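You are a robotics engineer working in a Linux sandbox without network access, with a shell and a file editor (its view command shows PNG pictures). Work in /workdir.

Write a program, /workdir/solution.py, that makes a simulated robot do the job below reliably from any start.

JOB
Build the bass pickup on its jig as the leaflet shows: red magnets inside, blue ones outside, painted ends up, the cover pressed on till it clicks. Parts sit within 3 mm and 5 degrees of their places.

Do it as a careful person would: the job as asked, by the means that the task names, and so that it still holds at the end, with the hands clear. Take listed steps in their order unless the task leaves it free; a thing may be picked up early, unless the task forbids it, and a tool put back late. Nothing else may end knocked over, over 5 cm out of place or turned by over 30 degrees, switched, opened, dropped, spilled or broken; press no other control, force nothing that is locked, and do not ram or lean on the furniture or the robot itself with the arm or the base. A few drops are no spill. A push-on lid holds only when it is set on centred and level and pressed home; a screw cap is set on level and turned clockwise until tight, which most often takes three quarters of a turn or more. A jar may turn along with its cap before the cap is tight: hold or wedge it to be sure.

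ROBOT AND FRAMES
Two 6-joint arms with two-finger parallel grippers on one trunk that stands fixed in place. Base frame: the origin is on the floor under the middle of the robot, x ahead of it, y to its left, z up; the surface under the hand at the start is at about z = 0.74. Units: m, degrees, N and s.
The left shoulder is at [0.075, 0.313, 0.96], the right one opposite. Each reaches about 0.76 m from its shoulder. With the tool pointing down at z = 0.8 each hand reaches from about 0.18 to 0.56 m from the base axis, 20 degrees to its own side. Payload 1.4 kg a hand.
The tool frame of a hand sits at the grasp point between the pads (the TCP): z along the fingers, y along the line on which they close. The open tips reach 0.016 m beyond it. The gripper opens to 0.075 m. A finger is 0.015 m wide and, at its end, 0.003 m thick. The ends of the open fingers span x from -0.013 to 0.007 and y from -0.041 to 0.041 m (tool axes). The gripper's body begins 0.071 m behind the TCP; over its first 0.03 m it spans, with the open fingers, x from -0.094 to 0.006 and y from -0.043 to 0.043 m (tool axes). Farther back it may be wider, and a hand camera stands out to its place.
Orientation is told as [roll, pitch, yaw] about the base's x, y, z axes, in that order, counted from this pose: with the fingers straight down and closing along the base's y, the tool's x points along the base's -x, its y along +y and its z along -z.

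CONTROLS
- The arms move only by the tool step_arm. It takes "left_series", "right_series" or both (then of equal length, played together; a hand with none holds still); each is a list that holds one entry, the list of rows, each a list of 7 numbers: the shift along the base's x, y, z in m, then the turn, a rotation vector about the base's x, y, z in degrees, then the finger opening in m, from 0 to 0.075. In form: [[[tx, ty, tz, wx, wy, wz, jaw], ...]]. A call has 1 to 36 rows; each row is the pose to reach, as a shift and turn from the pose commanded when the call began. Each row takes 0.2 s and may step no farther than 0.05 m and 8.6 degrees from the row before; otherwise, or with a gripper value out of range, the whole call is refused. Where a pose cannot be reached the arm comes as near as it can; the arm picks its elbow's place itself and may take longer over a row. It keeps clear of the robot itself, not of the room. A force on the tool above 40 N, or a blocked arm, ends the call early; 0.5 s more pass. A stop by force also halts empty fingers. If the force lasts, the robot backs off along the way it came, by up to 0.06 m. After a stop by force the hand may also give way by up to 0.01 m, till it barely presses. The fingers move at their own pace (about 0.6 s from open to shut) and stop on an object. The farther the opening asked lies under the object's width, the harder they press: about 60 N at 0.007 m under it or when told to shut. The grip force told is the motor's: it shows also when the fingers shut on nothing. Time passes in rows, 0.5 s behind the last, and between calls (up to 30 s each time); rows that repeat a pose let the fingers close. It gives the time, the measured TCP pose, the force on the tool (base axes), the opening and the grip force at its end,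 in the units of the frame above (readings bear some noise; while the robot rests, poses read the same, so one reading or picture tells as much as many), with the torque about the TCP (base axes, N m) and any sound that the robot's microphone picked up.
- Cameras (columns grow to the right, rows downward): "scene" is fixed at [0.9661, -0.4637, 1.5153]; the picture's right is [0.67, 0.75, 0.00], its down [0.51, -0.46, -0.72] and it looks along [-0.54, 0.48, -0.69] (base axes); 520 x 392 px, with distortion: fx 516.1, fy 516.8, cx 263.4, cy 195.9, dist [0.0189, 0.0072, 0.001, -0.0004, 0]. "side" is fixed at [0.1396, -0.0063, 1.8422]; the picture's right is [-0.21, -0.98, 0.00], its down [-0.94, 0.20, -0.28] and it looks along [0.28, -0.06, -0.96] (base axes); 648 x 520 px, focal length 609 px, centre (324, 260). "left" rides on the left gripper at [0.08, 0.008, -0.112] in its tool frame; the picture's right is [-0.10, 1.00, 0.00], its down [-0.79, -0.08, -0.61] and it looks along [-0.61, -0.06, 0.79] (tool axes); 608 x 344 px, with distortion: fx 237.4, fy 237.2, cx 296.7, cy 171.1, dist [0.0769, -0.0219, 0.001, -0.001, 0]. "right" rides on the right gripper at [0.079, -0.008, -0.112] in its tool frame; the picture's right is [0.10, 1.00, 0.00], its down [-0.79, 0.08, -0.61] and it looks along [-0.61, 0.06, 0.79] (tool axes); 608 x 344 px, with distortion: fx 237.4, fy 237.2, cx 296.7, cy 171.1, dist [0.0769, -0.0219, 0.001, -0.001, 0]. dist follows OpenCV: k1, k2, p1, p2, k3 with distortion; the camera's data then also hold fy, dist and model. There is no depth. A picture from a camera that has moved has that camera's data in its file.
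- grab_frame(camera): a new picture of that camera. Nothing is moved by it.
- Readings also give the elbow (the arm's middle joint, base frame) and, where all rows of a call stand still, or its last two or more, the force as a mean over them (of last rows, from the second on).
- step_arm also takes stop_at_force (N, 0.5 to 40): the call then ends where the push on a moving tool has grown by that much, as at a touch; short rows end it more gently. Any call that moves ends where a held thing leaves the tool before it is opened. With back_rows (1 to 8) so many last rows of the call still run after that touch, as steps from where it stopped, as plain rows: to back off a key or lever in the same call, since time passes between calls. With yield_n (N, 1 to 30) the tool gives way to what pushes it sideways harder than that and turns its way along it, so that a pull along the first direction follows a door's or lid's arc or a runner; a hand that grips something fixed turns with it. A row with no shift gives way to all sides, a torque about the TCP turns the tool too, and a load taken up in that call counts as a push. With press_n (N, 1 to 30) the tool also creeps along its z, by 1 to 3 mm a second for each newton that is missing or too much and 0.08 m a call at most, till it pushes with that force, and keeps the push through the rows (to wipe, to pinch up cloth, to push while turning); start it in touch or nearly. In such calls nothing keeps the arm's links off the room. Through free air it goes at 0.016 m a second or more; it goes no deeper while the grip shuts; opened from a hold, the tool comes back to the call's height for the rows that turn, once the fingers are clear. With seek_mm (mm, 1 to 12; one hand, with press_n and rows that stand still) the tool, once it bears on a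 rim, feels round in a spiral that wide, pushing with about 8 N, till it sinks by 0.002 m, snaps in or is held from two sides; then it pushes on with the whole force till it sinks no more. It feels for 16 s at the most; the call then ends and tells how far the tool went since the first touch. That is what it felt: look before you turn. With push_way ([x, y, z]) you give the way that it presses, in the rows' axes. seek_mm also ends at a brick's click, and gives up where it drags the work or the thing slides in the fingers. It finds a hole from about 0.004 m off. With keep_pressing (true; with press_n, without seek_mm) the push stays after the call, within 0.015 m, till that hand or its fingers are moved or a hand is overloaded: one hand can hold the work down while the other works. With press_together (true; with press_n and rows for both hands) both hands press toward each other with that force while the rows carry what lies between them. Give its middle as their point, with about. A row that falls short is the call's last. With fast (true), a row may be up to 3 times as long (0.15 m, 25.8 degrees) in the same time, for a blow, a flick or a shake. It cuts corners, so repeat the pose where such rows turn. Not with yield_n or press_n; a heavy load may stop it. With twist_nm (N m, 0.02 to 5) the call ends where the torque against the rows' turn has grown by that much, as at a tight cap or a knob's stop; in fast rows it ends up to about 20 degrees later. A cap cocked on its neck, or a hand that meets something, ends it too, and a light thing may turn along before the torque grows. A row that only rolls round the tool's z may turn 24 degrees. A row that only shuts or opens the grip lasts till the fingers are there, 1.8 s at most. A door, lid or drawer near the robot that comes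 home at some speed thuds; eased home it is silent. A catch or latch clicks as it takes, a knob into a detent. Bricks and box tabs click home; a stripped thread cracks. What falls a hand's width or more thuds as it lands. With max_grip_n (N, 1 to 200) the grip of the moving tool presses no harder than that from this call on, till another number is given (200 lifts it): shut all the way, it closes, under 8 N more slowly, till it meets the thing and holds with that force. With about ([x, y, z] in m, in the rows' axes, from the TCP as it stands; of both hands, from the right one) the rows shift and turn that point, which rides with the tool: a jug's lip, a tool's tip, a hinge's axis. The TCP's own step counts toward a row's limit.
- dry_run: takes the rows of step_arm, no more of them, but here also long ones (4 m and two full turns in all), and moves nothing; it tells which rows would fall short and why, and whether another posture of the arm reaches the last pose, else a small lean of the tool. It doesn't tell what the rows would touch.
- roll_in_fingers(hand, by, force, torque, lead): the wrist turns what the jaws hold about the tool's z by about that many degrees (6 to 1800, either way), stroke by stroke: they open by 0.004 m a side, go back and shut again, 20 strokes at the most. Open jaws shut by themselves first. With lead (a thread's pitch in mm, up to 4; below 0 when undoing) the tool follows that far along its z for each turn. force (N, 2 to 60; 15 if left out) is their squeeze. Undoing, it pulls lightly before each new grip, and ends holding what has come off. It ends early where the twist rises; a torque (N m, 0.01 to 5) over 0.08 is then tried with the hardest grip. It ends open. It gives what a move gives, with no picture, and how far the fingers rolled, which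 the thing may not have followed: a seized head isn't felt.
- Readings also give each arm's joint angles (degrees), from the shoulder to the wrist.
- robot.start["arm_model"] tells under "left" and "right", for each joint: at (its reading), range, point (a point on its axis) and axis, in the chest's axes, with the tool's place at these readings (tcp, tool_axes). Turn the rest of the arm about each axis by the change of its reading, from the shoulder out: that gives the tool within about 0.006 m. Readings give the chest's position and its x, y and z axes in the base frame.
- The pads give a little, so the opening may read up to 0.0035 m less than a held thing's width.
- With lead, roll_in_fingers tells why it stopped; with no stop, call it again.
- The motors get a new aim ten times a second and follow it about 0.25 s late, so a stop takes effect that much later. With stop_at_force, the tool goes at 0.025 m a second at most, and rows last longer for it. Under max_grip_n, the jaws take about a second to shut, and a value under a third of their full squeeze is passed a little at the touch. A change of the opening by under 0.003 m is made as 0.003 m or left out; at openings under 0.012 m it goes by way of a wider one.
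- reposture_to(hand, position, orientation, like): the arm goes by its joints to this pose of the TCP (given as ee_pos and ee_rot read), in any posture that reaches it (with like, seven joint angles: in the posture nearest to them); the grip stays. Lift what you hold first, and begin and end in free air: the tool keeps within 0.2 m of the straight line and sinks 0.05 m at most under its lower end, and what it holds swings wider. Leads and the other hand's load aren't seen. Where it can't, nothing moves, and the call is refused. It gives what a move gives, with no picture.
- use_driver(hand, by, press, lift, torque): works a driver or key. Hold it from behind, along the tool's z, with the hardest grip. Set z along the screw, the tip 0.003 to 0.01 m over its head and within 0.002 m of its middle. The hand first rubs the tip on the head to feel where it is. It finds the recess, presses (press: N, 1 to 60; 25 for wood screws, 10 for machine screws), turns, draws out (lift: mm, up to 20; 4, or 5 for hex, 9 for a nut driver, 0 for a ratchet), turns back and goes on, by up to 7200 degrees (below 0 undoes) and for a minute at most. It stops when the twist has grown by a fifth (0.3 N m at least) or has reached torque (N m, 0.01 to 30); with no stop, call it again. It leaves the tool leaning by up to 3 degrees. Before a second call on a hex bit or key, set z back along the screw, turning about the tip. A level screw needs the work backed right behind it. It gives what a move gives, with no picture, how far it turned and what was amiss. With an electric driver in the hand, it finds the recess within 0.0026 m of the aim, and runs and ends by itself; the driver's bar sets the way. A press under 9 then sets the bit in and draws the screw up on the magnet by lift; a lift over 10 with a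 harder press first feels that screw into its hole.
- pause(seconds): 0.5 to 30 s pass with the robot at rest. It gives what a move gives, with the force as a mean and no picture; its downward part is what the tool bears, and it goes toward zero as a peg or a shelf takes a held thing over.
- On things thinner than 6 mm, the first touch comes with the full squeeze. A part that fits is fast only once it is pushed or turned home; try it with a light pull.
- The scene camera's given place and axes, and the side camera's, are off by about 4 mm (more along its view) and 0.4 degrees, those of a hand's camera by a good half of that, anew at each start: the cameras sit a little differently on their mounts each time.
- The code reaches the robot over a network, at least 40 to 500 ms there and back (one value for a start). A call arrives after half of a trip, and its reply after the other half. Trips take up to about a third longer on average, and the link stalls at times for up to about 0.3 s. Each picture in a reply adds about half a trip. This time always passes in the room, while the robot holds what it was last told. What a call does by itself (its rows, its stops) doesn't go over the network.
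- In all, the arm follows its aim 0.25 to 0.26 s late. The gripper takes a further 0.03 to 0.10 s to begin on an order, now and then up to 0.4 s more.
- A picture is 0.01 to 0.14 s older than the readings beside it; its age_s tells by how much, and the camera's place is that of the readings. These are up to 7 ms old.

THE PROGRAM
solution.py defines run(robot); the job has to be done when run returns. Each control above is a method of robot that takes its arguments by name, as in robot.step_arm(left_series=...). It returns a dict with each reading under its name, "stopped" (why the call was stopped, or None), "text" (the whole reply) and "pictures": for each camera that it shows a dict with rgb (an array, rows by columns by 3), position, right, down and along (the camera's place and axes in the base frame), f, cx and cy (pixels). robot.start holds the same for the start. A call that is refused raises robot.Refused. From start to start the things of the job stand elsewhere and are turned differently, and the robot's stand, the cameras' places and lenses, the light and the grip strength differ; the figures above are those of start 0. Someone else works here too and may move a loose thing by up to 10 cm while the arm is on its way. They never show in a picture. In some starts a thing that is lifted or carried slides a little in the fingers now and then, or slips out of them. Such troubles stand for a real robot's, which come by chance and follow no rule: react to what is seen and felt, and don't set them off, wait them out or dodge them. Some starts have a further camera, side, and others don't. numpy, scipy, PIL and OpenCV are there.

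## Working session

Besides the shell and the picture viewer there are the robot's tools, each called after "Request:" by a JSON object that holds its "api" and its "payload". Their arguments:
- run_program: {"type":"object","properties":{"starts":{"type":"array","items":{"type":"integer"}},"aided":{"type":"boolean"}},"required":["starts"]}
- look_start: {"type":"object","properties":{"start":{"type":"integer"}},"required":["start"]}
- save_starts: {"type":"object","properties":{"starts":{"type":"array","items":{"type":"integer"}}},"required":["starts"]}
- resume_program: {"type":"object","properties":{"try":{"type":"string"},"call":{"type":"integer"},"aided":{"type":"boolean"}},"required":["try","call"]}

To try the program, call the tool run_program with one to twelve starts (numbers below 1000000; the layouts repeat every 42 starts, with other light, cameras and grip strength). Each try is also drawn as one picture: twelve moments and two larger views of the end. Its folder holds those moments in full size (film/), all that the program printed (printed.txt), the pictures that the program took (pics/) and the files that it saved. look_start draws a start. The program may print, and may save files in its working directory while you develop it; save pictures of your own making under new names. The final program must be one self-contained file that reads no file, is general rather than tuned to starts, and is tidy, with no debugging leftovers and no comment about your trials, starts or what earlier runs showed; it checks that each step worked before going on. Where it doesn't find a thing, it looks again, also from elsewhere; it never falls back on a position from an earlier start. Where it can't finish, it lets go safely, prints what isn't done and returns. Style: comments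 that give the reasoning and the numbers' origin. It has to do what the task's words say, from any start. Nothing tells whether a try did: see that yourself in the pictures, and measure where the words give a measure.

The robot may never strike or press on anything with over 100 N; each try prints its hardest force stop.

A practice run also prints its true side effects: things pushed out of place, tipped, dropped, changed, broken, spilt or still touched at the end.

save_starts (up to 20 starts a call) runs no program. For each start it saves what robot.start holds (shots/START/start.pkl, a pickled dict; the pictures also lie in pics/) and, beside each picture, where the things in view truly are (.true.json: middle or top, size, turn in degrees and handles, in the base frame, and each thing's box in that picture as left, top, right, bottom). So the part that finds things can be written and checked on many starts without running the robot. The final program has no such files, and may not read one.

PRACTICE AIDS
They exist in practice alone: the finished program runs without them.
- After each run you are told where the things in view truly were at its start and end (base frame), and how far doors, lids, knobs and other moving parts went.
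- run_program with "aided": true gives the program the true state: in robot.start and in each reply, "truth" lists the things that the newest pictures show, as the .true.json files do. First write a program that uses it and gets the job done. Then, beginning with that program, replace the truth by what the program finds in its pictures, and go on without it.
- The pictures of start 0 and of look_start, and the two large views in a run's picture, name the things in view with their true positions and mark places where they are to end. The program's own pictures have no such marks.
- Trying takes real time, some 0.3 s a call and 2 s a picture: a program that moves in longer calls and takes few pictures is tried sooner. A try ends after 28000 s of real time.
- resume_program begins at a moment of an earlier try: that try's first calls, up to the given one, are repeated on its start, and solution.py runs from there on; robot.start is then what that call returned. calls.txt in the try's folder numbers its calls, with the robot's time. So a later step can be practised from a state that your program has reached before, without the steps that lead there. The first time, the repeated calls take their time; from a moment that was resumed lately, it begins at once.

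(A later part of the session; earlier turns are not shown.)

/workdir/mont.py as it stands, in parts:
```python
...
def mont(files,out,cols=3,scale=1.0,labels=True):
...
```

```bash
cd /workdir && ls && cat exp_common.py && cat kin0.py
```

```text
__pycache__
ba.py
ba1.pkl
ba2.pkl
ba2.py
cal.py
exp_common.py
g.py
kin0.py
mont.py
pics
runs
shots
solution.py
start0
tab.py
v
vis0.py
import numpy as np, pickle, os, sys, time
from scipy.spatial.transform import Rotation as Ro
sys.path.insert(0,'/workdir')
from kin0 import Arm,pose,D
def rd(r,h):
    T=np.eye(4);T[:3,3]=r[h+'_ee_pos'];T[:3,:3]=Ro.from_euler('xyz',r[h+'_ee_rot'],degrees=True).as_matrix()@D
    return T
class X:
    def __init__(s,robot):
        s.robot=robot; s.r=robot.start; s.LOG=[('start',None,None,robot.start)]
        s.cmd={h:rd(s.r,h) for h in('left','right')}; s.jaw={'left':.075,'right':.075}
        s.arm={h:Arm(s.r['arm_model'][h],np.array(s.r['chest position'])) for h in('left','right')}
    def path(s,h,Ts,jaw=None,**kw):
        if jaw is not None: s.jaw[h]=jaw
        A=s.cmd[h]
        rows=[list(T[:3,3]-A[:3,3])+list(Ro.from_matrix(T[:3,:3]@A[:3,:3].T).as_rotvec(degrees=True))+[s.jaw[h]] for T in Ts]
        rows=[[float(v) for v in r] for r in rows]
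        s.r=s.robot.step_arm(**{h+'_series':[rows]},**kw); s.cmd[h]=Ts[-1].copy()
        s.LOG.append(('step',h,Ts[-1],s.r)); return s.r
    def go(s,h,T,jaw=None,step=0.03,hold=1,**kw):
        A=s.cmd[h]
        d=T[:3,3]-A[:3,3]; w=Ro.from_matrix(T[:3,:3]@A[:3,:3].T).as_rotvec()
        n=int(max(np.linalg.norm(d)/step,np.degrees(np.linalg.norm(w))/7,0))+1
        Ts=[]
        for i in range(n):
            B=A.copy();B[:3,3]+=d*(i+1)/n;B[:3,:3]=Ro.from_rotvec(w*(i+1)/n).as_matrix()@A[:3,:3];Ts.append(B)
        return s.path(h,Ts+[T]*hold,jaw,**kw)
    def pause(s,h,t):
        s.r=s.robot.pause(seconds=t); s.LOG.append(('pause',h,s.cmd[h],s.r)); return s.r
    def pic(s,c):
        r=s.robot.grab_frame(camera=c); s.LOG.append(('pic',c,s.cmd.get(c),r)); return r['pictures'][c]
    def q(s,h,T=None):
        q0=np.radians(np.array(s.r[h+'_joint angles'])[[0,1,3,4,5,6]])
        return s.arm[h].ik(rd(s.r,h) if T is None else T,q0)[0]
    def save(s): pickle.dump(s.LOG,open('log.pkl','wb'))
import numpy as np,pickle
from scipy.spatial.transform import Rotation as Ro
class Arm:
    def __init__(s,m,chest):
        k=[0,1,3,4,5,6]
        s.q0=np.radians(np.array(m['at'])[k]); s.rng=np.radians(np.array(m['range'])[k])
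        s.p=np.array(m['point'])[k]+chest; s.a=np.array(m['axis'])[k]; s.a/=np.linalg.norm(s.a,axis=1)[:,None]
        s.T0=np.eye(4); s.T0[:3,3]=np.array(m['tcp'])+chest; s.T0[:3,:3]=Ro.from_matrix(np.array(m['tool_axes']).T).as_matrix()
    def fk(s,q,jac=False):
        T=np.eye(4); P=[];A=[]
        for i in range(6):
            P.append(T[:3,:3]@s.p[i]+T[:3,3]);A.append(T[:3,:3]@s.a[i])
            R=Ro.from_rotvec(s.a[i]*(q[i]-s.q0[i])).as_matrix()
            E=np.eye(4);E[:3,:3]=R;E[:3,3]=s.p[i]-R@s.p[i];T=T@E
        T=T@s.T0
        if not jac: return T
        P=np.array(P);A=np.array(A)
        return T,np.vstack([np.cross(A,T[:3,3]-P).T,A.T]),P,A
    def ik(s,T,q):
        q=q.copy()
        for it in range(60):
            F,J,_,_=s.fk(q,True)
            e=np.r_[T[:3,3]-F[:3,3],0.2*Ro.from_matrix(T[:3,:3]@F[:3,:3].T).as_rotvec()]
            if np.abs(e).max()<1e-5: break
            J=J*np.array([1,1,1,.2,.2,.2])[:,None]
            d=np.linalg.solve(J.T@J+1e-4*np.eye(6),J.T@e)
            d*=min(1,0.4/np.abs(d).max())
            q=np.clip(q+d,s.rng[:,0],s.rng[:,1])
        return q,np.linalg.norm(e)
D=np.diag([-1.,1,-1])
def pose(p,yaw,lean=0,side=0):
    T=np.eye(4);T[:3,3]=p
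    T[:3,:3]=Ro.from_euler('z',yaw,degrees=True).as_matrix()@Ro.from_euler('x',side,degrees=True).as_matrix()@Ro.from_euler('y',lean,degrees=True).as_matrix()@D
    return T
if __name__=='__main__':
    st=pickle.load(open('shots/0/start.pkl','rb'))
    np.set_printoptions(precision=4,suppress=True,linewidth=150)
    arms={h:Arm(st['arm_model'][h],np.array(st['chest position'])) for h in('left','right')}
    for h,a in arms.items():
        T,J,P,A=a.fk(np.radians([0,0,90,0,90,0]),True);print(h,T,P,A,sep='\n')
    a=arms['left']
    # lean>0: body goes down, camera goes up
    for x in(.47,.52,.57):
      for y in(-.1,-.05,0,.05,.1):
        for yaw in(90,-90):
            ok=[]
            for lean in range(-45,46,5):
                q,e=a.ik(pose([x,y,.775],yaw,lean),np.radians([30,50,40,60,90,np.clip(30+yaw,-110,110)]))
                if e<1e-3: ok.append((lean,int(np.degrees(q[2])),int(np.degrees(q[5]))))
            print(x,y,yaw,ok[:1],ok[-1:],len(ok))
```

```bash
cd /workdir && cat vis0.py && cat ba2.py && cat cal.py && cat solution.py && cat tab.py mont.py
```

```text
import numpy as np,cv2,pickle
from scipy.spatial.transform import Rotation as Ro
from scipy.ndimage import gaussian_filter1d
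from exp_common import rd
def SE(p=(0,0,0),w=(0,0,0)):
    T=np.eye(4);T[:3,:3]=cv2.Rodrigues(np.array(w,float))[0];T[:3,3]=p;return T
def ap(T,P): return P@T[:3,:3].T+T[:3,3]
inv=np.linalg.inv
def logR(R): return cv2.Rodrigues(np.ascontiguousarray(R[:3,:3]))[0].ravel()
class View:
    def __init__(s,p,gap=None):
        s.p=p;s.rgb=p['rgb'];s.T=np.eye(4)
        R=np.stack([p['right'],p['down'],p['along']],1);u,_,v=np.linalg.svd(R);s.T[:3,:3]=u@v;s.T[:3,3]=p['position']
        s.f=np.array([p['f'],p.get('fy',p['f'])]);s.c=np.array([p['cx'],p['cy']]);s.d=p.get('dist',np.zeros(5))
        s.img=s.rgb.astype(np.float32);s.gap=gap
    def proj(s,P):
        z=np.maximum(P[...,2],1e-3);x=P[...,0]/z;y=P[...,1]/z;r=np.minimum(x*x+y*y,3.);k1,k2,p1,p2,k3=s.d
        g=1+r*(k1+r*(k2+r*k3))
        return np.stack([x*g+2*p1*x*y+p2*(r+2*x*x),y*g+p1*(r+2*y*y)+2*p2*x*y],-1)*s.f+s.c
def rrect(L,W,r,n):
    P=[];N=[]
    a,b=L/2-r,W/2-r
    nl,nw,nc=n
    for k in range(4):
        c,sn=[(1,0),(0,1),(-1,0),(0,-1)][k]
        m=nw if k%2==0 else nl
        u=(np.arange(m)+.5)/m*2-1
        for t in u:
            P.append([c*L/2-sn*t*a,sn*W/2+c*t*b]);N.append([c,sn])
        cx,cy=[(a,b),(-a,b),(-a,-b),(a,-b)][k]
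        for t in (np.arange(nc)+.5)/max(nc,1):
            g=(k+t)*np.pi/2;P.append([cx+r*np.cos(g),cy+r*np.sin(g)]);N.append([np.cos(g),np.sin(g)])
    return np.array(P),np.array(N)
def edges(sh):
    """points, outward normals (xy), kind (0 top outline,1 bottom outline,2 hole rim), height"""
    P,N=rrect(sh['L'],sh['W'],sh['r'],sh['n']);H=sh['H']
    out=[(np.c_[P,np.full(len(P),H)],N,0),(np.c_[P,np.zeros(len(P))],N,1)]
    for xs,rad,n in sh.get('holes',lambda s:[])(sh):
        g=np.arange(n)*2*np.pi/n;C=np.c_[np.cos(g),np.sin(g)]
        for x in xs: out.append((np.c_[C*rad+[x,0],np.full(n,H)],-C,2))
    return np.vstack([o[0] for o in out]),np.vstack([np.c_[o[1],np.zeros(len(o[1]))] for o in out]),np.concatenate([np.full(len(o[0]),o[2]) for o in out])
row=lambda s:np.array([-1.5,-.5,.5,1.5])*s['pitch']
SH={
'pickup jig':dict(L=.159,W=.089,r=.0005,H=.015,n=(40,22,0)),
'brass baseplate':dict(L=.13,W=.042,r=.0054,H=.004,hx=.058,hr=.0023,n=(40,12,3),holes=lambda s:[([-s['hx'],s['hx']],s['hr'],10)]),
'copper coil':dict(L=.0944,W=.0291,r=.0075,H=.014,pitch=.0195,br=.0061,hx=.042,hr=.002,n=(30,7,4),holes=lambda s:[(row(s),s['br'],18),([-s['hx'],s['hx']],s['hr'],8)]),
'top plate':dict(L=.096,W=.03,r=.0063,H=.004,pitch=.0195,br=.0065,n=(30,7,4),holes=lambda s:[(row(s),s['br'],18)]),
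'pickup cover':dict(L=.103,W=.037,r=.0053,H=.021,pitch=.0195,br=.00675,n=(30,9,3),holes=lambda s:[(row(s),s['br'],18)]),
'plate board':dict(L=.2,W=.147,r=.006,H=.010,n=(40,30,3)),
'magnet board':dict(L=.17,W=.135,r=.006,H=.012,n=(36,28,3)),
}
def geom(v,Tco,sh):
    P,N,K=edges(sh);Pc=ap(Tco,P);Nc=N@Tco[:3,:3].T;up=Tco[:3,2]
    uv=v.proj(Pc);tg=v.proj(Pc+1e-4*np.cross(up,Nc))-uv;tg/=np.linalg.norm(tg,axis=1)[:,None]+1e-12
    n=np.c_[tg[:,1],-tg[:,0]]
    o=v.proj(Pc+1e-4*Nc)-uv;n*=np.sign((n*o).sum(1))[:,None]
    facing=(Nc*Pc).sum(1)<0
    other=v.proj(Pc+np.where(K==1,1,-1)[:,None]*sh['H']*up);sep=np.abs(((other-uv)*n).sum(1))*facing
    ok=(Pc[:,2]>.03)&(uv[:,0]>4)&(uv[:,1]>4)&(uv[:,0]<v.rgb.shape[1]-5)&(uv[:,1]<v.rgb.shape[0]-5)&((Pc[:,:2]**2).sum(1)<2.9*Pc[:,2]**2)
    ok&=(K!=1)|(sep>3.5)
    return P,uv,n,K,sep,ok
def profiles(v,uv,n,R):
    t=np.arange(-R-3,R+3.01,.5);tg=np.c_[-n[:,1],n[:,0]]
    G=(uv[:,None,None]+t[None,None,:,None]*n[:,None,None]+np.array([-1.,0,1])[None,:,None,None]*tg[:,None,None]).astype(np.float32)
    S=cv2.remap(v.img,G[...,0].reshape(-1,len(t)),G[...,1].reshape(-1,len(t)),cv2.INTER_CUBIC,borderMode=cv2.BORDER_REPLICATE).reshape(len(uv),3,len(t),3).mean(1)
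    g=np.linalg.norm(gaussian_filter1d(S,1.4,axis=1,order=1),axis=2)*2
    return t[5:-5],g[:,5:-5],S[:,5:-5]
def peak(t,g,R):
    w=g*np.exp(-.5*(t/R)**2);m=np.zeros_like(g,bool);m[:,1:-1]=(g[:,1:-1]>=g[:,:-2])&(g[:,1:-1]>g[:,2:])
    k=np.clip((w*m).argmax(1),1,len(t)-2);i=np.arange(len(g));a,b,c=g[i,k-1],g[i,k],g[i,k+1]
    return t[k]+.25*(a-c)/np.minimum(a-2*b+c,-1e-6),b*m[i,k]
def load(run):
    L=pickle.load(open(run+'/log.pkl','rb'));out=[];last=L[0][3];truth={}
    for k,h,T,r in L:
        for t in r.get('truth',[]): truth[t['name']]=t
        if k in('step','pause'): last=r
        if k=='pic' and h in('left','right'):
            v=View(r['pictures'][h],last[h+'_finger_gap']);v.h=h;v.r=last;v.truth=dict(truth);v.alltruth=r.get('truth');out.append(v)
    return L[0][3],out
def draw(v,items,sc=2):
    im=cv2.resize(v.rgb[:,:,::-1],None,fx=sc,fy=sc,interpolation=cv2.INTER_CUBIC)
    for uv,col in items:
        for u in uv: cv2.circle(im,tuple(np.round(((u+.5)*sc-.5)*16).astype(int)),16,col,-1,cv2.LINE_AA,4)
    return im
from ba import *
import warnings;warnings.simplefilter('ignore')
from scipy.sparse import lil_matrix
for v,T in zip(V,pickle.load(open('ba1.pkl','rb'))): v.Tt=T
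V=[v for i,v in enumerate(V) if i not in(33,35)]
FREE=[('pickup jig',k) for k in('L','W')]+[('brass baseplate',k) for k in('L','W','r','hx','hr')]+[('copper coil',k) for k in('L','W','r','H','pitch','br','hx','hr')]+[('top plate',k) for k in('W','r','H','pitch','br')]+[('pickup cover',k) for k in('W','r','H','pitch','br')]+[(b,k) for b in('plate board','magnet board') for k in('W','r','H')]
keys=[k for k in OBJ if k[0]!='pickup jig']
for R in(3,2,2,1.5):
    MS=[measure(v,R) for v in V]
    n=len(V)*6+len(keys)*6+len(FREE)
    def unpack(x):
        objs=dict(OBJ)
        for j,k in enumerate(keys):
            a=x[len(V)*6+j*6:][:6];objs[k]=OBJ[k]@SE(a[:3]*.1,a[3:])
        sh={k:dict(s) for k,s in SH.items()}
        for (a,b),d in zip(FREE,x[-len(FREE):]): sh[a][b]+=d*.1
        return [v.Tt@SE(x[i*6:i*6+3]*.1,x[i*6+3:i*6+6]) for i,v in enumerate(V)],objs,sh
    def f(x):
        Ts,objs,sh=unpack(x);shapes={k:edges(s)[0] for k,s in sh.items()}
        return np.concatenate([res(v,T,ms,objs,shapes) for v,T,ms in zip(V,Ts,MS)])
    x=np.zeros(n)
    r0=f(x);J=np.array([(f(np.eye(n)[i]*1e-5)-r0)/1e-5 for i in range(n)]).T
    for it in range(8):
        r=r0+J@x;w=1/(1+(r/.35)**2);x-=np.linalg.solve(J.T@(J*w[:,None])+np.eye(n),J.T@(w*r))
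    Ts,objs,sh=unpack(x);OBJ.update(objs)
    for k in SH: SH[k].update(sh[k])
    for v,T in zip(V,Ts): v.Tt=T
    print(R,np.median(np.abs(f(x*0))))
for k,s in SH.items(): print(k,{a:round(float(b)*1e3,2) for a,b in s.items() if a not in('n','holes')})
for k,T in OBJ.items(): print(k,(T[:3,3]*1e3).round(1),Ro.from_matrix(T[:3,:3]).as_euler('xyz',degrees=True).round(2))
pickle.dump(([v.Tt for v in V],OBJ),open('ba2.pkl','wb'))
# rectified crops of the pins: vertical plane through the pin, facing the camera
def pin(key,x,z0,hw=.008,h=.022):
    out=[]
    for v in V:
        T=OBJ[key];o=ap(inv(T),v.Tt[:3,3]);d=o-[x,0,z0]
        if np.linalg.norm(d)>.19 or np.hypot(*d[:2])<.4*np.linalg.norm(d): continue
        e=np.array([-d[1],d[0],0]);e/=np.linalg.norm(e)
        U,Z=np.meshgrid(np.arange(-hw,hw,1e-4),np.arange(h,-.004,-1e-4))
        uv=v.proj(ap(inv(v.Tt)@T,np.array([x,0,z0])+U[...,None]*e+Z[...,None]*[0,0,1])).astype(np.float32)
        if uv[130,80].min()<8 or uv[130,80,0]>600 or uv[130,80,1]>335 or M[v.h][int(uv[130,80,1]),int(uv[130,80,0])]: continue
        im=cv2.remap(v.rgb[:,:,::-1].copy(),uv[...,0],uv[...,1],cv2.INTER_LANCZOS4)
        for z in(0,5,10,15,20): cv2.line(im,(0,int((h-z*1e-3)*1e4)),(25,int((h-z*1e-3)*1e4)),(0,255,0))
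        for u in range(-4,5): cv2.line(im,(80+u*10,0),(80+u*10,20 if u%2==0 else 10),(0,255,0))
        cv2.putText(im,'%d'%np.degrees(np.arctan2(d[2],np.hypot(*d[:2]))),(120,250),0,.5,(0,255,255))
        out.append(im)
    return out
kj=[k for k in OBJ if k[0]=='pickup jig'][0];kb=[k for k in OBJ if k[0]=='brass baseplate'][0]
hx=SH['brass baseplate']['hx'];px=SH['copper coil']['hx']
mont(pin(kj,-hx,SH['pickup jig']['H'])+pin(kj,hx,SH['pickup jig']['H'])+pin(kb,px,.003)+pin(kb,-px,.003),'v/a.png',11)
def crop(i,u,v_,w=40,h=40,s=8): return cv2.resize(V[i].rgb[max(v_-h,0):v_+h,max(u-w,0):u+w,::-1],None,fx=s/2,fy=s/2,interpolation=cv2.INTER_LANCZOS4)
A=cv2.imread('v/a.png')
mont([crop(2,55,110),crop(3,170,160),crop(14,430,110),crop(17,275,40),crop(18,295,40),crop(15,130,90),crop(27,300,75),crop(29,420,190),crop(29,505,260),crop(31,150,40),crop(32,465,215),crop(26,450,110)],'v/b.png',6)
B=cv2.imread('v/b.png');w=max(A.shape[1],B.shape[1]);cv2.imwrite('v/a.png',np.vstack([np.pad(X,((0,0),(0,w-X.shape[1]),(0,0))) for X in(A,B)]))
from vis0 import *
from kin0 import Arm
from scipy.optimize import least_squares
np.set_printoptions(precision=2,suppress=True,linewidth=170)
st,V=load('runs/008_start15');V=[v for i,v in enumerate(V) if i not in(33,35)]
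Ts,_=pickle.load(open('ba2.pkl','rb'))
def grav(a,q):
    T,J,P,A=a.fk(q,True)
    C=[(P[1]+P[2])/2,(P[2]+P[3])/2,P[4],P[5],P[5]+T[:3,2]*.04];m=[1.47,.98,.46,.35,.75];first=[1,2,3,4,5]
    return np.array([sum(np.dot(A[j],np.cross(C[k]-P[j],[0,0,-9.81*m[k]])) for k in range(5) if first[k]>=j) for j in range(6)])
for h in('left','right'):
    a=Arm(st['arm_model'][h],np.array(st['chest position']));p0=st['pictures'][h];X=inv(a.T0)@View(p0).T
    D=[];prev=a.q0
    for v,T in zip(V,Ts):
        if v.h!=h: continue
        q=a.ik(v.T@inv(X),np.radians(np.array(v.r[h+'_joint angles'])[[0,1,3,4,5,6]]))[0]
        D.append((q,grav(a,q),np.sign(q-prev),T));prev=q
    def pred(x,q,g,s):
        return SE(x[24:27]*.1,x[27:30])@a.fk(q+x[:6]+x[6:12]*g*.1+x[12:18]*s)@X@SE(x[18:21]*.1,x[21:24])
    def f(x):
        r=[]
        for q,g,s,T in D:
            P=pred(x,q,g,s)@inv(X);Q=T@inv(X);r+=[(Q[:3,3]-P[:3,3])*1e3,np.degrees(logR(Q@inv(P)))*4]
        return np.concatenate(r)
    for name,idx in(('off',[*range(6)]),('off+mount',[*range(6),*range(18,24)]),('+sag',[*range(12),*range(18,24)]),('+lash',[*range(24)]),('+base',[*range(30)])):
        def g(y): x=np.zeros(30);x[idx]=y;return np.r_[f(x),y*10]
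        r=least_squares(g,np.zeros(len(idx)),loss='soft_l1');x=np.zeros(30);x[idx]=r.x;e=f(x).reshape(-1,6)/[1,1,1,4,4,4]
        print(h,name,'rms',np.sqrt((e**2).mean(0)));print('    off',np.degrees(x[:6]),'sag deg/Nm',np.degrees(x[6:12])*.1,'lash',np.degrees(x[12:18]),'mount',x[18:21]*100,np.degrees(x[21:24]),'base',x[24:27]*100,np.degrees(x[27:30]))
    print(np.array([d[1] for d in D])[:4])
import sys; sys.path.insert(0,'/workdir')
from exp_common import *
def run(robot):
    x=X(robot); h='left'
    def v(p,yaw,lean,side=0,jaw=.075):
        r=x.go(h,pose(p,yaw,lean,side),jaw=jaw,hold=3); x.pause(h,.5); x.pic(h); print(p,yaw,lean,x.r[h+'_ee_pos'],x.r[h+'_ee_rot'],r['stopped'])
    x.go('right',pose([.28,-.35,.98],0,0))
    v([.38,.25,.98],0,0); v([.40,.15,.92],0,0)
    v([.50,.10,.81],0,-20); v([.48,.05,.81],-20,-25); v([.47,.06,.80],-90,-20); v([.47,.06,.80],-60,-15); v([.47,.08,.81],80,20); v([.46,.1,.81],45,0)
    v([.49,.19,.81],0,-15); v([.48,.19,.81],60,15); v([.48,.19,.81],-60,-10); v([.48,.19,.815],-90,-30)
    v([.49,.262,.81],0,-10); v([.48,.262,.80],0,10); v([.48,.27,.80],90,10); v([.48,.25,.81],-80,-20)
    v([.40,.31,.81],0,0); v([.383,.31,.805],90,15); v([.383,.31,.805],-90,15); v([.383,.29,.805],-90,-10);v([.383,.33,.805],90,-10); v([.43,.33,.81],20,-25); v([.42,.28,.81],-20,-25)
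    v([.3,.35,.98],0,0)
    h='right'
    v([.38,-.15,.98],0,0); v([.40,-.1,.92],0,0)
    v([.505,-.165,.805],0,-10); v([.505,-.165,.805],90,10); v([.505,-.165,.805],-90,15); v([.505,-.15,.805],90,-25); v([.53,-.165,.81],0,-30)
    v([.40,-.107,.81],0,-20); v([.485,-.066,.805],60,-20); v([.378,-.248,.80],0,15); v([.47,.0,.81],90,-20); v([.47,.0,.81],-75,25)
    x.save()
import json,glob,pickle,sys,os
def things(s):
    out=[]
    for f in glob.glob(f'shots/{s}/pics/*.true.json'):
        for t in json.load(open(f))['things']:
            if 'patch' in t['name']: continue
            k=(t['name'],tuple(t['centre']))
            if k not in [(o['name'],tuple(o['centre'])) for o in out]: out.append(t)
    return sorted(out,key=lambda t:t['name'])
if __name__=='__main__':
  for s in [int(a) for a in sys.argv[1:]]:
    st=pickle.load(open(f'shots/{s}/start.pkl','rb'))
    print('==',s,st['left_ee_pos'],st['right_ee_pos'],{c:p['position'].round(2).tolist() for c,p in st['pictures'].items() if c in('scene','side')})
    for t in things(s):
        print('  ',t['name'],t['centre'],t.get('size'),t.get('yaw'),t.get('tilt'),t.get('foot_top_z'),{k:v for k,v in t.items() if k not in('name','centre','size','yaw','tilt','foot_top_z','box')} or '')
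import sys,cv2,numpy as np
def mont(files,out,cols=3,scale=1.0,labels=True):
    ims=[cv2.imread(f) if isinstance(f,str) else f for f in files]
    ims=[cv2.resize(i,None,fx=scale,fy=scale,interpolation=cv2.INTER_CUBIC if scale>1 else cv2.INTER_AREA) for i in ims]
    h=max(i.shape[0] for i in ims); w=max(i.shape[1] for i in ims)
    rows=(len(ims)+cols-1)//cols
    M=np.zeros((rows*h,cols*w,3),np.uint8)
    for k,i in enumerate(ims):
        r,c=divmod(k,cols); M[r*h:r*h+i.shape[0],c*w:c*w+i.shape[1]]=i
        if labels and isinstance(files[k],str): cv2.putText(M,files[k][-28:],(c*w+3,r*h+12),0,0.4,(0,255,255),1)
    cv2.imwrite(out,M)
if __name__=='__main__':
    mont(sys.argv[4:],sys.argv[1],int(sys.argv[2]),float(sys.argv[3]))
```

View /workdir/start0/pics/000_scene.png

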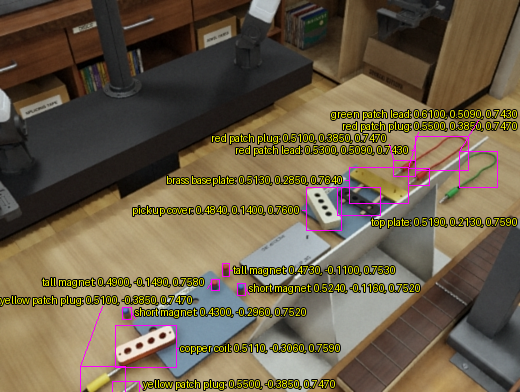

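```bash
cd /workdir && python3 tab.py 0 2 5 36 && cat ba.py && ls runs runs/008_start15 runs/007_start4/pics
```

```text
== 0 [0.2995, 0.5478, 0.9592] [0.2777, -0.4393, 0.9568] {'scene': [0.97, -0.46, 1.52], 'side': [0.14, -0.01, 1.84]}
   brass baseplate [0.513, 0.285, 0.764] [0.13, 0.042, 0.015] 5.0 0 [0.757, 0.772] 
   copper coil [0.511, -0.306, 0.759] [0.095, 0.03, 0.014] -106.0 2 [0.75, 0.768] 
   pickup cover [0.484, 0.14, 0.76] [0.103, 0.037, 0.021] -23.0 0 [0.75, 0.771] 
   short magnet [0.524, -0.116, 0.752] [0.012, 0.012, 0.023] -8.0 0 [0.74, 0.763] 
   short magnet [0.43, -0.296, 0.752] [0.012, 0.012, 0.023] -108.0 0 [0.74, 0.763] 
   tall magnet [0.49, -0.149, 0.758] [0.012, 0.012, 0.026] -90.0 0 [0.745, 0.771] 
   tall magnet [0.473, -0.11, 0.753] [0.012, 0.012, 0.026] 113.0 0 [0.74, 0.766] 
   top plate [0.519, 0.213, 0.759] [0.096, 0.03, 0.004] 5.0 0 [0.757, 0.761] 
== 2 [0.2747, 0.4441, 0.9548] [0.248, -0.4807, 0.958] {'scene': [0.14, -0.53, 1.67], 'side': [0.93, 0.33, 1.67]}
   brass baseplate [0.482, 0.254, 0.756] [0.13, 0.042, 0.015] -171.0 7 [0.74, 0.772] 
   copper coil [0.632, -0.342, 0.759] [0.095, 0.03, 0.014] 119.0 0 [0.752, 0.766] 
   pickup cover [0.565, 0.084, 0.76] [0.103, 0.037, 0.021] -3.0 0 [0.75, 0.771] 
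   short magnet [0.479, -0.353, 0.752] [0.012, 0.012, 0.023] -163.0 0 [0.74, 0.763] 
   short magnet [0.54, -0.331, 0.756] [0.012, 0.012, 0.023] -90.0 0 [0.745, 0.768] 
   tall magnet [0.478, -0.298, 0.753] [0.012, 0.012, 0.026] 131.0 0 [0.74, 0.766] 
   tall magnet [0.487, -0.234, 0.753] [0.012, 0.012, 0.026] 35.0 0 [0.74, 0.766] 
   top plate [0.569, 0.154, 0.759] [0.096, 0.03, 0.004] -3.0 0 [0.757, 0.761] 
== 5 [0.2869, 0.4256, 1.0035] [0.2878, -0.1666, 1.0097] {'scene': [-0.03, 0.38, 1.65], 'side': [0.39, -0.74, 1.46]}
   brass baseplate [0.521, 0.178, 0.761] [0.13, 0.042, 0.015] 167.0 10 [0.742, 0.78] 
   copper coil [0.379, -0.273, 0.755] [0.095, 0.03, 0.014] 38.0 10 [0.74, 0.77] 
   magnet board [0.47, -0.315, 0.746] [0.17, 0.135, 0.012] -90.0 0 [0.74, 0.752] 
   pickup cover [0.462, 0.026, 0.76] [0.103, 0.037, 0.021] -3.0 0 [0.75, 0.771] 
   pickup jig [0.47, -0.1, 0.753] [0.16, 0.09, 0.027] -90.0 0 [0.74, 0.767] 
   pickup leaflet [0.634, -0.1, 0.883] [0.42, 0.145, 0.287] -90.0 0 [0.74, 1.027] 
   short magnet [0.379, -0.36, 0.746] [0.012, 0.012, 0.023] 85.0 90 [0.737, 0.754] 
   short magnet [0.476, -0.41, 0.752] [0.012, 0.012, 0.023] 149.0 0 [0.74, 0.763] 
   tall magnet [0.377, -0.395, 0.753] [0.012, 0.012, 0.026] 52.0 0 [0.74, 0.766] 
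   tall magnet [0.523, -0.216, 0.753] [0.012, 0.012, 0.026] -125.0 0 [0.74, 0.766] 
   top plate [0.466, 0.096, 0.759] [0.096, 0.03, 0.004] -3.0 0 [0.757, 0.761] 
== 36 [0.3328, 0.2121, 0.9852] [0.3059, -0.1336, 0.9932] {'scene': [0.44, -1.03, 1.59], 'side': [0.15, -0.82, 1.09]}
   brass baseplate [0.586, 0.291, 0.759] [0.13, 0.042, 0.015] 114.0 10 [0.744, 0.775] 
   copper coil [0.454, -0.309, 0.754] [0.095, 0.03, 0.014] 172.0 37 [0.74, 0.769] 
   magnet board [0.52, -0.215, 0.746] [0.17, 0.135, 0.012] -90.0 0 [0.74, 0.752] 
   pickup cover [0.441, 0.306, 0.758] [0.103, 0.037, 0.021] -81.0 12 [0.74, 0.775] 
   pickup jig [0.52, 0.0, 0.753] [0.16, 0.09, 0.027] -90.0 0 [0.74, 0.767] 
   plate board [0.52, 0.215, 0.748] [0.2, 0.15, 0.017] -90.0 0 [0.74, 0.757] 
   short magnet [0.438, -0.16, 0.752] [0.012, 0.012, 0.023] -65.0 0 [0.74, 0.763] 
   short magnet [0.426, -0.248, 0.752] [0.012, 0.012, 0.023] 31.0 0 [0.74, 0.763] 
   tall magnet [0.445, -0.193, 0.753] [0.012, 0.012, 0.026] 52.0 0 [0.74, 0.766] 
   tall magnet [0.439, -0.111, 0.753] [0.012, 0.012, 0.026] 162.0 0 [0.74, 0.766] 
   top plate [0.527, 0.212, 0.759] [0.096, 0.03, 0.004] 0.0 0 [0.757, 0.761] 
from vis0 import *
from mont import mont
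from scipy.optimize import least_squares
import glob
st,V=load('runs/008_start15')
# gripper mask (open) from the spread over all starts
M={}
for h in('left','right'):
    A=np.array([cv2.imread(f).astype(float).mean(2) for f in glob.glob(f'shots/*/pics/000_{h}.png')])
    sat=np.array([np.ptp(cv2.imread(f).astype(float),axis=2) for f in glob.glob(f'shots/*/pics/000_{h}.png')])
    m=(((A<70)&(sat<22)).mean(0)>.5)|((sat<14).mean(0)>.85);m=cv2.morphologyEx(m.astype(np.uint8),cv2.MORPH_CLOSE,np.ones((9,9)))
    n,l=cv2.connectedComponents(m);m=(l==l[320,300]).astype(np.uint8);M[h]=cv2.dilate(m,np.ones((17,17)))>0
def tpose(t,H):
    T=SE([*t['centre'][:2],t['foot_top_z'][0]],[0,0,np.radians(t['yaw'])])
    if t['name']=='brass baseplate': T=SE([.3815,.312,.7465])@SE(w=[0,-np.radians(18),0])@SE(w=[0,0,-np.pi/2])
    return T
def blocked(Tc,P,others):
    b=np.zeros(len(P),bool)
    for T,sh in others:
        o=ap(inv(T),Tc[:3,3]);p=ap(inv(T),P);d=p-o
        lo=np.array([-sh['L']/2-.002,-sh['W']/2-.002,0]);hi=np.array([sh['L']/2+.002,sh['W']/2+.002,sh['H']])
        t1=(lo-o)/d;t2=(hi-o)/d;a=np.minimum(t1,t2).max(1);c=np.maximum(t1,t2).min(1)
        b|=(a<c)&(a<1)&(c>0)
    return b
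OBJ={}
for v in V:
    v.obj={}
    for n in SH:
        if n in v.truth:
            key=(n,tuple(v.truth[n]['centre']));OBJ.setdefault(key,tpose(v.truth[n],SH[n]['H']));v.obj[n]=key
def pts(v,Tc):
    out=[]
    for n,key in v.obj.items():
        P,uv,nn,K,sep,ok=geom(v,inv(Tc)@OBJ[key],SH[n])
        ok&=~blocked(Tc,ap(OBJ[key],P),[(OBJ[k],SH[m]) for m,k in v.obj.items() if m!=n and 'board' not in m])
        ui=np.clip(uv.round().astype(int),0,[607,343]);ok&=~M[v.h][ui[:,1],ui[:,0]]
        out.append((n,key,P,uv,nn,K,sep,ok))
    return out
def coarse(v):
    g=cv2.GaussianBlur(v.img,(0,0),2.);gx=cv2.Sobel(g,-1,1,0)/8;gy=cv2.Sobel(g,-1,0,1)/8
    J=np.dstack([(gx*gx).sum(2),(gx*gy).sum(2),(gy*gy).sum(2)]);J[M[v.h]]=0
    o=pts(v,v.T);P=np.vstack([ap(OBJ[a[1]],a[2][a[7]]) for a in o]);n=np.vstack([a[4][a[7]] for a in o])
    def score(x):
        uv=v.proj(ap(inv(v.T@SE(x[:3],x[3:])),P)).astype(np.float32)
        j=cv2.remap(J,uv[None,:,0],uv[None,:,1],cv2.INTER_LINEAR)[0]
        return np.minimum(np.sqrt(np.maximum(j[:,0]*n[:,0]**2+2*j[:,1]*n[:,0]*n[:,1]+j[:,2]*n[:,1]**2,0)),10).mean()
    rng=np.random.default_rng(0);mu=np.zeros(6);C=np.diag([.008]*3+[.04]*3)**2
    for it in range(14):
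        X=rng.multivariate_normal(mu,C,500 if it<4 else 200);s=np.array([score(x) for x in X]);E=X[np.argsort(-s)[:25]];mu=E.mean(0);C=.8*np.cov(E.T)+.2*C
    return v.T@SE(mu[:3],mu[3:]),s.max()
def measure(v,R):
    out=[]
    for n,key,P,uv,nn,K,sep,ok in pts(v,v.Tt):
        ok=ok&((sep<.7)|(sep>3.5))
        if ok.sum()<6: continue
        t,g,S=profiles(v,uv[ok],nn[ok],R);d,b=peak(t,g,R)
        good=b>5;idx=np.flatnonzero(ok)[good]
        out.append((n,key,idx,(uv[ok]+d[:,None]*nn[ok])[good],nn[idx],np.minimum(b[good]/15,1)*np.where(K[idx]==1,.5,1)))
    return out
def res(v,Tc,ms,objs,shapes): return np.concatenate([((v.proj(ap(inv(Tc)@objs[key],shapes[n][idx]))-e)*nn).sum(1)*w for n,key,idx,e,nn,w in ms])
if __name__=='__main__':
    for i,v in enumerate(V):
        v.Tt,s=coarse(v);shapes={n:edges(SH[n])[0] for n in SH}
        for R in(5,3,2):
            ms=measure(v,R)
            r=least_squares(lambda x:res(v,v.Tt@SE(x[:3]*.1,x[3:]),ms,OBJ,shapes),np.zeros(6),loss='cauchy',f_scale=.5);v.Tt=v.Tt@SE(r.x[:3]*.1,r.x[3:])
        E=v.Tt@inv(v.T);Tr=rd(v.r,v.h)
        print(i,v.h,round(s,1),len(r.fun),np.median(np.abs(r.fun)).round(2),((ap(E,Tr[:3,3])-Tr[:3,3])*1e3).round(1),np.degrees(logR(E)).round(1),v.r[v.h+'_joint angles'])
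    pickle.dump([v.Tt for v in V],open('ba1.pkl','wb'))
    mont([draw(v,[(a[3][a[7]],(0,255,0)) for a in pts(v,v.Tt)],1) for v in V],'v/a.png',5,.62)
runs:
002_start1
005_start0
006_start0
007_start4
008_start15

runs/007_start4/pics:
000_left.json
000_left.png
000_right.json
000_right.png
000_scene.json
000_scene.png
000_side.json
000_side.png
002_side.json
002_side.png
003_right.json
003_right.png
006_side.json
006_side.png
007_right.json
007_right.png
009_side.json
009_side.png
010_right.json
010_right.png
013_side.json
013_side.png
014_right.json
014_right.png
016_side.json
016_side.png
017_right.json
017_right.png
020_side.json
020_side.png
021_right.json
021_right.png
024_right.json
024_right.png
027_right.json
027_right.png
029_right.json
029_right.png
031_right.json
031_right.png
034_right.json
034_right.png
036_right.json
036_right.png
038_right.json
038_right.png
041_right.json
041_right.png
044_left.json
044_left.png
047_left.json
047_left.png
049_left.json
049_left.png
051_left.json
051_left.png
054_left.json
054_left.png
056_left.json
056_left.png
058_left.json
058_left.png
061_left.json
061_left.png

runs/008_start15:
calls.txt
film
film.png
log.pkl
pics
printed.txt
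solution.py
```

```bash
cd /workdir && ls runs/008_start15/pics/*.png | head -60 | tr '\n' ' ' && python3 - <<'E'
import glob
from mont import mont
f=sorted(glob.glob('runs/008_start15/pics/*_left.png'))[1:]+sorted(glob.glob('runs/008_start15/pics/*_right.png'))[1:]
mont([f[i] for i in (0,1,2,4,6,9,13,17,24,25,27,32)],'v/a.png',3,1.0)
E
```

```text
runs/008_start15/pics/000_left.png runs/008_start15/pics/000_right.png runs/008_start15/pics/000_scene.png runs/008_start15/pics/000_side.png runs/008_start15/pics/005_left.png runs/008_start15/pics/008_left.png runs/008_start15/pics/012_left.png runs/008_start15/pics/015_left.png runs/008_start15/pics/019_left.png runs/008_start15/pics/022_left.png runs/008_start15/pics/026_left.png runs/008_start15/pics/029_left.png runs/008_start15/pics/033_left.png runs/008_start15/pics/037_left.png runs/008_start15/pics/041_left.png runs/008_start15/pics/044_left.png runs/008_start15/pics/048_left.png runs/008_start15/pics/051_left.png runs/008_start15/pics/055_left.png runs/008_start15/pics/059_left.png runs/008_start15/pics/063_left.png runs/008_start15/pics/066_left.png runs/008_start15/pics/071_left.png runs/008_start15/pics/074_left.png runs/008_start15/pics/078_left.png runs/008_start15/pics/082_left.png runs/008_start15/pics/085_left.png runs/008_start15/pics/089_left.png runs/008_start15/pics/092_right.png runs/008_start15/pics/096_right.png runs/008_start15/pics/099_right.png runs/008_start15/pics/103_right.png runs/008_start15/pics/106_right.png runs/008_start15/pics/110_right.png runs/008_start15/pics/113_right.png runs/008_start15/pics/117_right.png runs/008_start15/pics/120_right.png runs/008_start15/pics/124_right.png runs/008_start15/pics/127_right.png runs/008_start15/pics/131_right.png 
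```

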